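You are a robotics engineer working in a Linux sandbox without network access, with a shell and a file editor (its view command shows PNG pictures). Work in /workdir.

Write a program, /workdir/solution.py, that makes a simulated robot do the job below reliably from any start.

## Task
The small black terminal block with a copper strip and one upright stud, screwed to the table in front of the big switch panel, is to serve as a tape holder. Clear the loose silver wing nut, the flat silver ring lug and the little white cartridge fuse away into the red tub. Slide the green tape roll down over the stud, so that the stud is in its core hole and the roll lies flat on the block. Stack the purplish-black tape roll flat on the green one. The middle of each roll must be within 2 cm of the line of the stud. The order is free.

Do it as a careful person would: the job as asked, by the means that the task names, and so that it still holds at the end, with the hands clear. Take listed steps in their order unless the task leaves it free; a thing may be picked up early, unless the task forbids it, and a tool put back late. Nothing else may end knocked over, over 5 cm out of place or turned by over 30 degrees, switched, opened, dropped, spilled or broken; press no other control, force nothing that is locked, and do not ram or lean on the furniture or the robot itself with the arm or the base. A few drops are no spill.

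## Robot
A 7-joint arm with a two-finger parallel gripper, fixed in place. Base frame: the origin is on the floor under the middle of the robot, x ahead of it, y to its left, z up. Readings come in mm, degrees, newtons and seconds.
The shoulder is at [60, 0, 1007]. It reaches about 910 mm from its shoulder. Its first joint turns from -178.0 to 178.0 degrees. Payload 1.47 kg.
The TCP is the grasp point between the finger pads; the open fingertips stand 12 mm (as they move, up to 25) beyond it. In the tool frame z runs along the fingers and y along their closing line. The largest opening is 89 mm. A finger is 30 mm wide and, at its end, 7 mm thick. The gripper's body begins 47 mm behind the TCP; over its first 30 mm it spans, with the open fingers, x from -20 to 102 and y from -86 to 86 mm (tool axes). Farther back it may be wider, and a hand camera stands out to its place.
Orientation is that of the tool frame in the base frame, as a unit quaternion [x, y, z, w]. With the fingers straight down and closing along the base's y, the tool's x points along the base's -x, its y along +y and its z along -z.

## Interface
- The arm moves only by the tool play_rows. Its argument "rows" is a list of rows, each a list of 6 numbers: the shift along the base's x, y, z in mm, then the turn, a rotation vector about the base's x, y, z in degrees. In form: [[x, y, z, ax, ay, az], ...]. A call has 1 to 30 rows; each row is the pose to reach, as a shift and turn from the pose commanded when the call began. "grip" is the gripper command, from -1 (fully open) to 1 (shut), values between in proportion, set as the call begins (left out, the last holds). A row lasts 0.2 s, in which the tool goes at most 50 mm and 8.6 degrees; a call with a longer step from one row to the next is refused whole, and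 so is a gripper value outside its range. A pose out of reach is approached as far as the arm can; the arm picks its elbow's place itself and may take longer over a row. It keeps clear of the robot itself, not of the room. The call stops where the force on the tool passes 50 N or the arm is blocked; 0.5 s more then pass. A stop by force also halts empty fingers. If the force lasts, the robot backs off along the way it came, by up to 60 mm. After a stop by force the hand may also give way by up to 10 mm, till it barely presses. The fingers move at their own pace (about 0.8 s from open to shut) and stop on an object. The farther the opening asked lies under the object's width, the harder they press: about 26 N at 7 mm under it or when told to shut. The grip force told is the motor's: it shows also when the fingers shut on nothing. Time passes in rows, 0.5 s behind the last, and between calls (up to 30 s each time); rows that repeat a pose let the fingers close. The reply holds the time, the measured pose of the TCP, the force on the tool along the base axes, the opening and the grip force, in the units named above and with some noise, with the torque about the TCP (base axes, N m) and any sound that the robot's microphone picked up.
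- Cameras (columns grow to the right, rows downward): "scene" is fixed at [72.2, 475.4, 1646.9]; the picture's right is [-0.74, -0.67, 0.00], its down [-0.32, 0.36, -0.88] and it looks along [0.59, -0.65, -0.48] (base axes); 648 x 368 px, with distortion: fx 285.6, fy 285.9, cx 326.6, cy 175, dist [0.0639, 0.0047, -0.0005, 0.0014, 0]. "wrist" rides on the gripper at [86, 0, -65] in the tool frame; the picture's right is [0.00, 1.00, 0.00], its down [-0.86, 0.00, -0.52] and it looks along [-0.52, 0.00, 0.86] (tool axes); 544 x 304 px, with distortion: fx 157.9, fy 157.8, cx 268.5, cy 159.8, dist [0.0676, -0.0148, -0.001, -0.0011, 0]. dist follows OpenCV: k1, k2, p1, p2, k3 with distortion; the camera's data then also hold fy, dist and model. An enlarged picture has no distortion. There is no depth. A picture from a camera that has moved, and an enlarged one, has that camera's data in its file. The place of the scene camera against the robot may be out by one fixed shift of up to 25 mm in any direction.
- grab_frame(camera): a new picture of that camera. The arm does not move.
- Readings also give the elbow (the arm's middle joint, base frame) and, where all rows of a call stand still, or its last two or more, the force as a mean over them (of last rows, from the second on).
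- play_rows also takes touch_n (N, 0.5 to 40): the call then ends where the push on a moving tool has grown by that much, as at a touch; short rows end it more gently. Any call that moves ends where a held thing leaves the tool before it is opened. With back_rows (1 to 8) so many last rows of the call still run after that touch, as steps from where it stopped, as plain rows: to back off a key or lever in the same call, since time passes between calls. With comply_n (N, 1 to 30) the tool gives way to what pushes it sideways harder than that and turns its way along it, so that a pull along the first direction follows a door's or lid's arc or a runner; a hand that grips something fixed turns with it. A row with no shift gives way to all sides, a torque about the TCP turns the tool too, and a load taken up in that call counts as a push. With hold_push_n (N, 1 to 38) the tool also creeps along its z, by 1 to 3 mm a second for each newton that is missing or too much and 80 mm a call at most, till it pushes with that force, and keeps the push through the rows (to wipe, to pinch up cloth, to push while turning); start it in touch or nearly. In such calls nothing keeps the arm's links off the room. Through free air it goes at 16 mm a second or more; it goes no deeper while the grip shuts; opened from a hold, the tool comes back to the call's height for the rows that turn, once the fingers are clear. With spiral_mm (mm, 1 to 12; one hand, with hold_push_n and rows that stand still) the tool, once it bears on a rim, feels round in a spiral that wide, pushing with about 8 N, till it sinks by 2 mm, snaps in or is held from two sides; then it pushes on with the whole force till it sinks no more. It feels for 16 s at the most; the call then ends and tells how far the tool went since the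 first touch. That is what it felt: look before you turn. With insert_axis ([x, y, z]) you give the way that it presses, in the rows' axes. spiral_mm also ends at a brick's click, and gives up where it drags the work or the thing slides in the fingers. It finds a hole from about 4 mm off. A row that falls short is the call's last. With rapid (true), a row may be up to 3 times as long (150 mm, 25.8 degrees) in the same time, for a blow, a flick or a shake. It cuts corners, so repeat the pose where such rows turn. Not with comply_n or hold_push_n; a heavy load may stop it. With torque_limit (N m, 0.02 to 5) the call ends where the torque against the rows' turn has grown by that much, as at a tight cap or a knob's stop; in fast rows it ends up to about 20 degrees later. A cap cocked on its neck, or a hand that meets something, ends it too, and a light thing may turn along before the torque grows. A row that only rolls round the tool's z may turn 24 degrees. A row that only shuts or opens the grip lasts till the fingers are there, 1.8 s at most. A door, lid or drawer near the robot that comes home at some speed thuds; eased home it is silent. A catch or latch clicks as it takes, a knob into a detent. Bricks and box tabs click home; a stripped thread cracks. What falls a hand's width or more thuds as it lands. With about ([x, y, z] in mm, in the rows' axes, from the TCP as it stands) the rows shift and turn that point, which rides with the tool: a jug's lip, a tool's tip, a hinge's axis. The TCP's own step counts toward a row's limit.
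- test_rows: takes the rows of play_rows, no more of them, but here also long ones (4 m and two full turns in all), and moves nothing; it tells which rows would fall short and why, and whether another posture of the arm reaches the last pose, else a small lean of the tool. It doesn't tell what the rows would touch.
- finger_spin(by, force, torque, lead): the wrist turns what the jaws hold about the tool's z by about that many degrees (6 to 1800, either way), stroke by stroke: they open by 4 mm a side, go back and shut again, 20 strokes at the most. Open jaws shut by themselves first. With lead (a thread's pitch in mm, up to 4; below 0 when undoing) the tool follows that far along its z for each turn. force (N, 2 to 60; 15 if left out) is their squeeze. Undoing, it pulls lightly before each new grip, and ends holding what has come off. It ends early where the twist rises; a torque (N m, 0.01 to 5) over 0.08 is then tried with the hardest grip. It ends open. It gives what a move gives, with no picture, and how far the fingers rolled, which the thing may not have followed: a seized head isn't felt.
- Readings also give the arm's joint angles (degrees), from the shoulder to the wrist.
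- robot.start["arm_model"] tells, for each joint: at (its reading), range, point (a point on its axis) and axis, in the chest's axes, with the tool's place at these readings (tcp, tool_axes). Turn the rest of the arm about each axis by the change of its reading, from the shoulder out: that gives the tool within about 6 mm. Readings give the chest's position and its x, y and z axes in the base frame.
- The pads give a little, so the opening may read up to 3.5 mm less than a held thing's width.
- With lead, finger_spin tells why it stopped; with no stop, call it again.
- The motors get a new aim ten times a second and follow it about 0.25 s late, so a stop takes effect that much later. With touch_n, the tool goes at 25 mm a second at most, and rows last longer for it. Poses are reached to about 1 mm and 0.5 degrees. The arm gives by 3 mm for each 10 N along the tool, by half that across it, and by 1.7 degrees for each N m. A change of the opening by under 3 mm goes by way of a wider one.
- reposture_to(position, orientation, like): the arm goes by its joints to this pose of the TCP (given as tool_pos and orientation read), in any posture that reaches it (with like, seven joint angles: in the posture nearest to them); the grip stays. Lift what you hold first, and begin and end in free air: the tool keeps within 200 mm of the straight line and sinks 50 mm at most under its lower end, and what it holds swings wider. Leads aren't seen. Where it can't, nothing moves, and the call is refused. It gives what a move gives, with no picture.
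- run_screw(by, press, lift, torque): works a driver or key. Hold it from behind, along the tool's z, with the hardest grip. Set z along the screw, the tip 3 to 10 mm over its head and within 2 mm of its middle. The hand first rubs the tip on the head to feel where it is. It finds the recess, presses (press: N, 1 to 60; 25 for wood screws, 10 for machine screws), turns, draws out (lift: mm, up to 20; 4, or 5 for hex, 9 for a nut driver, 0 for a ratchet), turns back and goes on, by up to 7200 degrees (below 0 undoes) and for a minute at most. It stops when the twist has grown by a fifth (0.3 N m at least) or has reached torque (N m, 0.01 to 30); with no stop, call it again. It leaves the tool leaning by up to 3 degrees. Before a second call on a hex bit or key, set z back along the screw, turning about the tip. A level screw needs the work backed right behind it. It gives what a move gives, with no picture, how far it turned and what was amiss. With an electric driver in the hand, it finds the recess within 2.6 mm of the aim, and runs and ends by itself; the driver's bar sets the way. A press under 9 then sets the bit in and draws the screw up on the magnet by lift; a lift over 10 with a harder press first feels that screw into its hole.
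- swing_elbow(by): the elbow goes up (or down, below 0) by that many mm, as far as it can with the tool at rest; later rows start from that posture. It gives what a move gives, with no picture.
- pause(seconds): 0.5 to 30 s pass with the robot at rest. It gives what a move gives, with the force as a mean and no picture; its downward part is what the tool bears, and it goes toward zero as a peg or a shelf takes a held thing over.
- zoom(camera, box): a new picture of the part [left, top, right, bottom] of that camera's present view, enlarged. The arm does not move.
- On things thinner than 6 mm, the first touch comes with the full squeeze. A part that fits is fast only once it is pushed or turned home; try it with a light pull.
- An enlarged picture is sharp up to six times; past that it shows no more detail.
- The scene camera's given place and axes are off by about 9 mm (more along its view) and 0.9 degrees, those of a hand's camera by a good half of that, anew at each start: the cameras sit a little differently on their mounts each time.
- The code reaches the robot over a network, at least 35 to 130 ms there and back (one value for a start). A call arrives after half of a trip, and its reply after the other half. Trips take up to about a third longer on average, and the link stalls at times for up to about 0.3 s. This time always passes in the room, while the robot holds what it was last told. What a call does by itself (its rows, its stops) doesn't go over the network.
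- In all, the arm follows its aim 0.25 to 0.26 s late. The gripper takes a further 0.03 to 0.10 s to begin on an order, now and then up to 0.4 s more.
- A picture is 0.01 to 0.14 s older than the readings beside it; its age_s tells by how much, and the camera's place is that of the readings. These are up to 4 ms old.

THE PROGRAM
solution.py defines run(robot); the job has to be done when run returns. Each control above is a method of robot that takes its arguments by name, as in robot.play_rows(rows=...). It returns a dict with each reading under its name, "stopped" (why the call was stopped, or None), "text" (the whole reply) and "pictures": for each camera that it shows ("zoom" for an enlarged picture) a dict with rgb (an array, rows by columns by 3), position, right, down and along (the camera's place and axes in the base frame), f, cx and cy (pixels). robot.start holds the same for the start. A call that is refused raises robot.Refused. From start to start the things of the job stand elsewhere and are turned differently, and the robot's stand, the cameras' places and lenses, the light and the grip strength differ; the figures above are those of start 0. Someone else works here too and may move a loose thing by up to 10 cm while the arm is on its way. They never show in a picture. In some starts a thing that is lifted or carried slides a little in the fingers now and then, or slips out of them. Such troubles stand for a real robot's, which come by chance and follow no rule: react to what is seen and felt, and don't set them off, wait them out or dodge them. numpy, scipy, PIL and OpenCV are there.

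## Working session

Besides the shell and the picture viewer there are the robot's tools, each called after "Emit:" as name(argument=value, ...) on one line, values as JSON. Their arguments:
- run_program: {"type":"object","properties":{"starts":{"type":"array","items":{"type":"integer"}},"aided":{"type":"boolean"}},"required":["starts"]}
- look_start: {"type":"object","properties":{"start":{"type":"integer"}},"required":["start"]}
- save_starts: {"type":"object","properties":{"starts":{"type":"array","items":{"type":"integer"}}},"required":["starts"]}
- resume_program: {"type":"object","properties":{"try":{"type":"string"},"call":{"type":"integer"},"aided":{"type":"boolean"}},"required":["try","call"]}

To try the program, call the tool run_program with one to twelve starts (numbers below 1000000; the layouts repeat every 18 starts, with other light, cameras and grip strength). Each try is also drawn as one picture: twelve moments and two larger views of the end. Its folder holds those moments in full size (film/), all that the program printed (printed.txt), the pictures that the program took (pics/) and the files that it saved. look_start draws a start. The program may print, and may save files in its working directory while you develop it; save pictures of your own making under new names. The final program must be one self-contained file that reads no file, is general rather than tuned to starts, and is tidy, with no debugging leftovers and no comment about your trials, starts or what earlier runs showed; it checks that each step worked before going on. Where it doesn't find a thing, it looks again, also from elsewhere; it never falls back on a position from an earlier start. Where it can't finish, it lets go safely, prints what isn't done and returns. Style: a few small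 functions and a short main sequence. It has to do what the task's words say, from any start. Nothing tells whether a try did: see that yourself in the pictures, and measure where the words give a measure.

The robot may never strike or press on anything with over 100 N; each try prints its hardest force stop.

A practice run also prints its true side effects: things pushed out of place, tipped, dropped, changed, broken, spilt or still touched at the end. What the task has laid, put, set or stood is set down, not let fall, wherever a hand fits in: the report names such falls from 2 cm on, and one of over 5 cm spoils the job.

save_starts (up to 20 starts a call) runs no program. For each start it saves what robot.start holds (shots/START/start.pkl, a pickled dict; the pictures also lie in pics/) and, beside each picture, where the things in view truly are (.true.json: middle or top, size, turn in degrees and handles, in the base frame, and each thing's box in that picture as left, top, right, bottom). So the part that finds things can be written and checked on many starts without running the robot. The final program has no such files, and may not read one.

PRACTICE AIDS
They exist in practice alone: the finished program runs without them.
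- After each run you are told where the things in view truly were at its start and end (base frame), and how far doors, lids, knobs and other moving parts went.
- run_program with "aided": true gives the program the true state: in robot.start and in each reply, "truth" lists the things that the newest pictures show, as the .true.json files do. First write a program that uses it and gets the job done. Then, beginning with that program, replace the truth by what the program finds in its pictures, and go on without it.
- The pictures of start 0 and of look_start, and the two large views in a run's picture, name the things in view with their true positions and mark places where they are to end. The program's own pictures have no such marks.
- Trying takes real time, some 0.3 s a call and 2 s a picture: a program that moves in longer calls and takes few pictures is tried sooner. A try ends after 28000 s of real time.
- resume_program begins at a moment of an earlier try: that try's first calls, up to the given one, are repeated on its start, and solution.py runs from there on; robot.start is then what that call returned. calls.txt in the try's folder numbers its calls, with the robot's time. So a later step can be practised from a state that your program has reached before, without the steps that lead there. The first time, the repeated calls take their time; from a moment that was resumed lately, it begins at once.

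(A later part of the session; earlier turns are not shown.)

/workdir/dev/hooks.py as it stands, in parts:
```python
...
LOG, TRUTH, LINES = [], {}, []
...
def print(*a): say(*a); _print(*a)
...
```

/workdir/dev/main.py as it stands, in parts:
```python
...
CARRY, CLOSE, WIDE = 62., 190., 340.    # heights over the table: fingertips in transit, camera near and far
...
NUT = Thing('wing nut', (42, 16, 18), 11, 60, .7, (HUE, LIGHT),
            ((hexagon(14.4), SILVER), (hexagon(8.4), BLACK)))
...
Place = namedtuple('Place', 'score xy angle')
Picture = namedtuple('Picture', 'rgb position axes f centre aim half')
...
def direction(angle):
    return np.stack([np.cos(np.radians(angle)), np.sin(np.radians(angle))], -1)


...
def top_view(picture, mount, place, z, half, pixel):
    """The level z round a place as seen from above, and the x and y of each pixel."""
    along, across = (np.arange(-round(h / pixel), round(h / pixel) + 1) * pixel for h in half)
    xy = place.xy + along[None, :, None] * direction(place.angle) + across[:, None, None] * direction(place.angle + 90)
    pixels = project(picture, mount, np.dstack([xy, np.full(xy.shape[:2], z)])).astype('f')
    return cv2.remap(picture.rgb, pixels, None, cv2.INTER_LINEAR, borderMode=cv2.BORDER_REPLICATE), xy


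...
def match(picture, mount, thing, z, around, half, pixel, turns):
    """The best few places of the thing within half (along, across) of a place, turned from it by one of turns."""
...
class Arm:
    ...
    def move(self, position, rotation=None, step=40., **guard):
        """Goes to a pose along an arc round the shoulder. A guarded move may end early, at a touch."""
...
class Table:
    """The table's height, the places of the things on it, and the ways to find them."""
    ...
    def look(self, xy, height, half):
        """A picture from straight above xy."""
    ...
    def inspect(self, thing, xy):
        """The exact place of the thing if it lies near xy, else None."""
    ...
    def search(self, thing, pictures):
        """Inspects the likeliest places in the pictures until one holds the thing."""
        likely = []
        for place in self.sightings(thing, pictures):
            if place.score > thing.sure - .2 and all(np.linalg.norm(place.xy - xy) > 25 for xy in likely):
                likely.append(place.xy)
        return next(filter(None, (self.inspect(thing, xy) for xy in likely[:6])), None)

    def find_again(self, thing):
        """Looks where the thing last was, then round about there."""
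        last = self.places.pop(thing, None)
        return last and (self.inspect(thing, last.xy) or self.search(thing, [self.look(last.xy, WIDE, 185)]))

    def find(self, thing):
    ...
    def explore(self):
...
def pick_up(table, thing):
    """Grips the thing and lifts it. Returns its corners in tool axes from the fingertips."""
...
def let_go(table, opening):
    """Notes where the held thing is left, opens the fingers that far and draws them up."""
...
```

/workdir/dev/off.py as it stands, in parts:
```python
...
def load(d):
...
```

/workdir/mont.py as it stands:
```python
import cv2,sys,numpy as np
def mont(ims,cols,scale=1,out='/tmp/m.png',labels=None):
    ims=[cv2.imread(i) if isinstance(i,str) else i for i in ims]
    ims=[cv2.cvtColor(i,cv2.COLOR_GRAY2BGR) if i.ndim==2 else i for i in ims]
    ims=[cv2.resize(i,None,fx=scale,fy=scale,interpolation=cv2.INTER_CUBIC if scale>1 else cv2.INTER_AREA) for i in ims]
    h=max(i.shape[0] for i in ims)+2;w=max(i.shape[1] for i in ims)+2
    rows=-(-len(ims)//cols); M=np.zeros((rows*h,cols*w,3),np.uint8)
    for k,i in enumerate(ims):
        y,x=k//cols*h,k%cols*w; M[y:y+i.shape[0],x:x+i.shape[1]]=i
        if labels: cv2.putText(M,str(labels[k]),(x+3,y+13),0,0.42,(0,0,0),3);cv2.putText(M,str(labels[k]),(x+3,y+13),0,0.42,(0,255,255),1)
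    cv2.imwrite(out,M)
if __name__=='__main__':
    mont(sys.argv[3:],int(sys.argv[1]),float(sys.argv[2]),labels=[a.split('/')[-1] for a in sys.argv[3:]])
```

```bash
cd /workdir/dev; python3 - <<'E'
s=open('main.py').read()
a="""        last = self.places.pop(thing, None)
        return last and (self.inspect(thing, last.xy) or self.search(thing, [self.look(last.xy, WIDE, 185)]))
"""
b="""        last = self.places.get(thing)
        place = last and (self.inspect(thing, last.xy) or self.search(thing, [self.look(last.xy, WIDE, 185)]))
        if not place:
            self.places.pop(thing, None)
        return place
"""
assert a in s; open('main.py','w').write(s.replace(a,b))
E
cat > t_drop.py <<'E'

EXTRA = False
def _run(robot):
    table = Table(Arm(robot)); table.explore(); arm = table.arm
    rng = np.random.default_rng(int(table.mount[0]*100) % 1000)
    home = table.places[NUT].xy
    for k in range(5):
        try:
            pick_up(table, NUT)
        except Setback as e:
            print(e); break
        arm.move(np.r_[home, arm.position[2]])
        rows = np.outer(np.arange(1, 5), np.r_[direction(rng.uniform(0, 360)) * rng.choice([0, 10, 25]), 0, 0, 0, 0])
        r = robot.play_rows(rows=rows.tolist(), grip=.8); arm.reading = r; arm.aim = arm.aim + rows[-1, :3]
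        let_go(table, 20)
        table.look(table.places[NUT].xy, WIDE, 185); t = TRUTH['wing nut']; LOG[-1].update(drop=k)
        table.look(np.array(t['centre'][:2]), CLOSE, 65); LOG[-1].update(drop=k, mount=table.mount, z=table.z); t = TRUTH['wing nut']
        print('drop', k, t['centre'], t['yaw'], t['tilt'], t['size'])
        if t['tilt'] > 10: break
E
cat main.py hooks.py t_drop.py > ../solution.py
```

```text
(no output)
```

Emit:
run_program(starts=[36,37,41], aided=true)

```text
start 36: the program ran to its end; ended at 101 s after 59 calls; force stops 0; side effects: none; picture: runs/021_start36/film.png
truly, at the start (base frame, mm): wing nut middle [495.0, -14.0, 949.0], turned 114.0 degrees; dead cell tub middle [483.0, -314.0, 962.0], turned 42.0 degrees; ring lug middle [581.0, -188.0, 943.0], turned 60.0 degrees; cartridge fuse middle [667.0, -39.0, 943.0], turned -35.0 degrees; insulating tape middle [585.0, -24.0, 949.0], turned -33.0 degrees; terminal post middle [740.0, 0.0, 953.0], turned -90.0 degrees; tape roll middle [475.0, -141.0, 950.0], turned -77.0 degrees
truly, at the end (base frame, mm): wing nut middle [495.0, -13.0, 949.0], turned 114.0 degrees; dead cell tub middle [483.0, -314.0, 962.0], turned 42.0 degrees; ring lug middle [581.0, -188.0, 943.0], turned 60.0 degrees; cartridge fuse middle [667.0, -39.0, 943.0], turned -35.0 degrees; insulating tape middle [585.0, -24.0, 949.0], turned -33.0 degrees; terminal post middle [740.0, 0.0, 953.0], turned -90.0 degrees; tape roll middle [475.0, -141.0, 950.0], turned -77.0 degrees; screw tray middle [740.0, -180.0, 951.0], turned -90.0 degrees; AA cell middle [717.0, -320.0, 951.0], turned -90.0 degrees; AA cell middle [740.0, -320.0, 951.0], turned -90.0 degrees; cell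 tray middle [740.0, -320.0, 951.0], turned -90.0 degrees; AA cell middle [763.0, -320.0, 951.0], turned -90.0 degrees; nav lamp switch middle [909.0, -100.0, 1020.0], turned to -15.0 degrees (shut -15.0, open 15.0); main switch middle [920.0, -25.0, 1028.0], turned to 0.0 degrees (shut 0.0, open 90.0); blower switch middle [909.0, -160.0, 1020.0], turned to -15.0 degrees (shut -15.0, open 15.0); scorched fuse middle [910.0, -225.0, 1026.0], turned -90.0 degrees
truly, parts that move: main switch turns from 0 (shut) to 90 (open) degrees: 0 at the start, 0 to 0 on the way, 0 at the end; nav lamp switch turns from -15 (shut) to 15 (open) degrees: -15 at the start, -15 to -15 on the way, -15 at the end; blower switch turns from -15 (shut) to 15 (open) degrees: -15 at the start, -15 to -15 on the way, -15 at the end; test key slides from 0 (shut) to 3 (open) mm: -0 at the start, -0 to -0 on the way, -0 at the end
Traceback (most recent call last):
  File "solution.py", line 726, in run
    try: _run(Spy(robot))
         ~~~~^^^^^^^^^^^^
  File "solution.py", line 743, in _run
    arm.move(np.r_[home, arm.position[2]])
    ~~~~~~~~^^^^^^^^^^^^^^^^^^^^^^^^^^^^^^
  File "solution.py", line 688, in g
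    r = f(*a, **k); after(r, *a, **k); return r
  File "solution.py", line 249, in move
    raise Setback(stopped or 'a pose is out of reach')
<run_path>.Setback: stopped in row 1: the held thing left the tool; the commanded pose is now the measured one

start 37: the program ran to its end; ended at 132 s after 84 calls; force stops 0; side effects: none; picture: runs/021_start37/film.png
truly, at the start (base frame, mm): wing nut middle [513.0, -12.0, 949.0], turned -8.0 degrees; dead cell tub middle [441.0, -275.0, 962.0], turned 160.0 degrees; ring lug middle [616.0, -80.0, 943.0], turned 134.0 degrees; insulating tape middle [578.0, 32.0, 949.0], turned 90.0 degrees; terminal post middle [740.0, 50.0, 953.0], turned -90.0 degrees; tape roll middle [455.0, -165.0, 950.0], turned 166.0 degrees
truly, at the end (base frame, mm): wing nut middle [492.0, -31.0, 947.0], turned -9.0 degrees; dead cell tub middle [441.0, -275.0, 962.0], turned 160.0 degrees; ring lug middle [616.0, -80.0, 943.0], turned 134.0 degrees; insulating tape middle [578.0, 32.0, 949.0], turned 90.0 degrees; terminal post middle [740.0, 50.0, 953.0], turned -90.0 degrees; tape roll middle [455.0, -165.0, 950.0], turned 166.0 degrees; screw tray middle [740.0, -130.0, 951.0], turned -90.0 degrees; AA cell middle [717.0, -270.0, 951.0], turned -90.0 degrees; AA cell middle [740.0, -270.0, 951.0], turned -90.0 degrees; cell tray middle [740.0, -270.0, 951.0], turned -90.0 degrees; AA cell middle [763.0, -270.0, 951.0], turned -90.0 degrees
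truly, parts that move: nav lamp switch turns from -15 (shut) to 15 (open) degrees: -15 at the start, -15 to -15 on the way, -15 at the end; main switch turns from 0 (shut) to 90 (open) degrees: 0 at the start, 0 to 0 on the way, 0 at the end; blower switch turns from -15 (shut) to 15 (open) degrees: -15 at the start, -15 to -15 on the way, -15 at the end; blower fan turns from 0 (shut) to 360 (open) degrees: 0 at the start, 0 to 0 on the way, 0 at the end; test key slides from 0 (shut) to 3 (open) mm: -0 at the start, -0 to -0 on the way, -0 at the end; minus contact slides from 0 (shut) to 4 (open) mm: -0 at the start, -0 to -0 on the way, -0 at the end
drop 0 [499.0, -12.0, 949.0] -67.0 0 [42.0, 16.0, 18.0]
drop 1 [492.0, -31.0, 947.0] -9.0 108 [42.0, 16.0, 18.0]

start 41: the program ran to its end; ended at 107 s after 67 calls; force stops 0; side effects: none; picture: runs/021_start41/film.png
truly, at the start (base frame, mm): wing nut middle [514.0, -412.0, 949.0], turned 157.0 degrees; dead cell tub middle [409.0, -270.0, 962.0], turned -179.0 degrees; ring lug middle [480.0, -197.0, 943.0], turned 138.0 degrees; cartridge fuse middle [650.0, -91.0, 943.0], turned -84.0 degrees; insulating tape middle [544.0, -16.0, 949.0], turned -157.0 degrees; terminal post middle [690.0, 0.0, 953.0], turned -90.0 degrees; tape roll middle [411.0, 19.0, 950.0], turned -53.0 degrees
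truly, at the end (base frame, mm): wing nut middle [555.0, -425.0, 949.0], turned -19.0 degrees; dead cell tub middle [409.0, -270.0, 962.0], turned -179.0 degrees; ring lug middle [480.0, -197.0, 943.0], turned 138.0 degrees; cartridge fuse middle [650.0, -91.0, 943.0], turned -84.0 degrees; insulating tape middle [544.0, -16.0, 949.0], turned -157.0 degrees; terminal post middle [690.0, 0.0, 953.0], turned -90.0 degrees; AA cell middle [667.0, -320.0, 951.0], turned -90.0 degrees; AA cell middle [690.0, -320.0, 951.0], turned -90.0 degrees; cell tray middle [690.0, -320.0, 951.0], turned -90.0 degrees; AA cell middle [713.0, -320.0, 951.0], turned -90.0 degrees; cell tester middle [710.0, -460.0, 958.0], turned -90.0 degrees; machine screw middle [674.0, -196.0, 948.0], turned -92.0 degrees; screw tray middle [690.0, -180.0, 951.0], turned -90.0 degrees; machine screw middle [707.0, -196.0, 948.0], turned -72.0 degrees; machine screw middle [672.0, -154.0, 948.0], turned -102.0 degrees; machine screw middle [705.0, -154.0, 948.0], turned -82.0 degrees
truly, parts that move: top tool cabinet drawer slides from 0 (shut) to 375 (open) mm: 0 at the start, 0 to 0 on the way, 0 at the end; main switch turns from 0 (shut) to 90 (open) degrees: 0 at the start, 0 to 0 on the way, 0 at the end; nav lamp switch turns from -15 (shut) to 15 (open) degrees: -15 at the start, -15 to -15 on the way, -15 at the end; blower switch turns from -15 (shut) to 15 (open) degrees: -15 at the start, -15 to -15 on the way, -15 at the end; test key slides from 0 (shut) to 3 (open) mm: -0 at the start, -0 to -0 on the way, -0 at the end; minus contact slides from 0 (shut) to 4 (open) mm: -0 at the start, -0 to -0 on the way, -0 at the end
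drop 0 [555.0, -425.0, 949.0] -19.0 180 [42.0, 16.0, 18.0]
```

```bash
cd /workdir/dev; tail -8 ../runs/021_start36/trace.txt | cut -c1-200; python3 - <<'E'
from off import *
ims=[];lb=[]
for d in ('021_start37','021_start41'):
    L=pickle.load(open(f'../runs/{d}/log.pkl','rb'))
    for l in L:
        if 'drop' in l and 'mount' in l:
            t={x['name']:x for x in l['truth']}['wing nut']; pic=M.Picture(**l['pic'])
            p=M.Place(0,np.array(t['centre'][:2]),t['yaw'])
            v=M.top_view(pic,l['mount'],p,l['z']+9,(30,25),.15)[0]; ims.append(v[...,::-1]); lb.append(str(t['tilt']))
            s=M.match(pic,l['mount'],M.NUT,l['z']+11,p,(12,12),.5,range(0,60,10))[0]; print(t,s)
mont(ims,3,1,labels=lb)
E
```

```text
    r = f(*a, **k); after(r, *a, **k); return r
  File "solution.py", line 249, in move
    raise Setback(stopped or 'a pose is out of reach')
<run_path>.Setback: stopped in row 1: the held thing left the tool; the commanded pose is now the measured one

END [('ring lug', [581.0, -188.0, 943.0], 0), ('cartridge fuse', [667.0, -39.0, 943.0], 0), ('wing nut', [495.0, -13.0, 949.0], 0), ('dead cell tub', [483.0, -314.0, 962.0], 0), ('terminal post', [740
move err rms [0.7 1.1 1. ] joints [ -58.7  -41.5  -51.9   66.9  -21.7   28.3  -91.  1246.6] [  73.    25.9   30.7  143.5   19.9   83.4   92.6 1301.8]
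cpu 9
{'name': 'wing nut', 'centre': [499.0, -12.0, 949.0], 'size': [42.0, 16.0, 18.0], 'yaw': -67.0, 'tilt': 0, 'foot_top_z': [940.0, 958.0]} Place(score=np.float32(0.9116976), xy=array([499.66, -12.26]), angle=-67.0)
{'name': 'wing nut', 'centre': [492.0, -31.0, 947.0], 'size': [42.0, 16.0, 18.0], 'yaw': -9.0, 'tilt': 108, 'foot_top_z': [933.0, 962.0]} Place(score=np.float32(0.4364938), xy=array([498.37, -35.55]), angle=1.0)
{'name': 'wing nut', 'centre': [555.0, -425.0, 949.0], 'size': [42.0, 16.0, 18.0], 'yaw': -19.0, 'tilt': 180, 'foot_top_z': [940.0, 958.0]} Place(score=np.float32(0.7949937), xy=array([ 555., -425.]), angle=-19.0)
```

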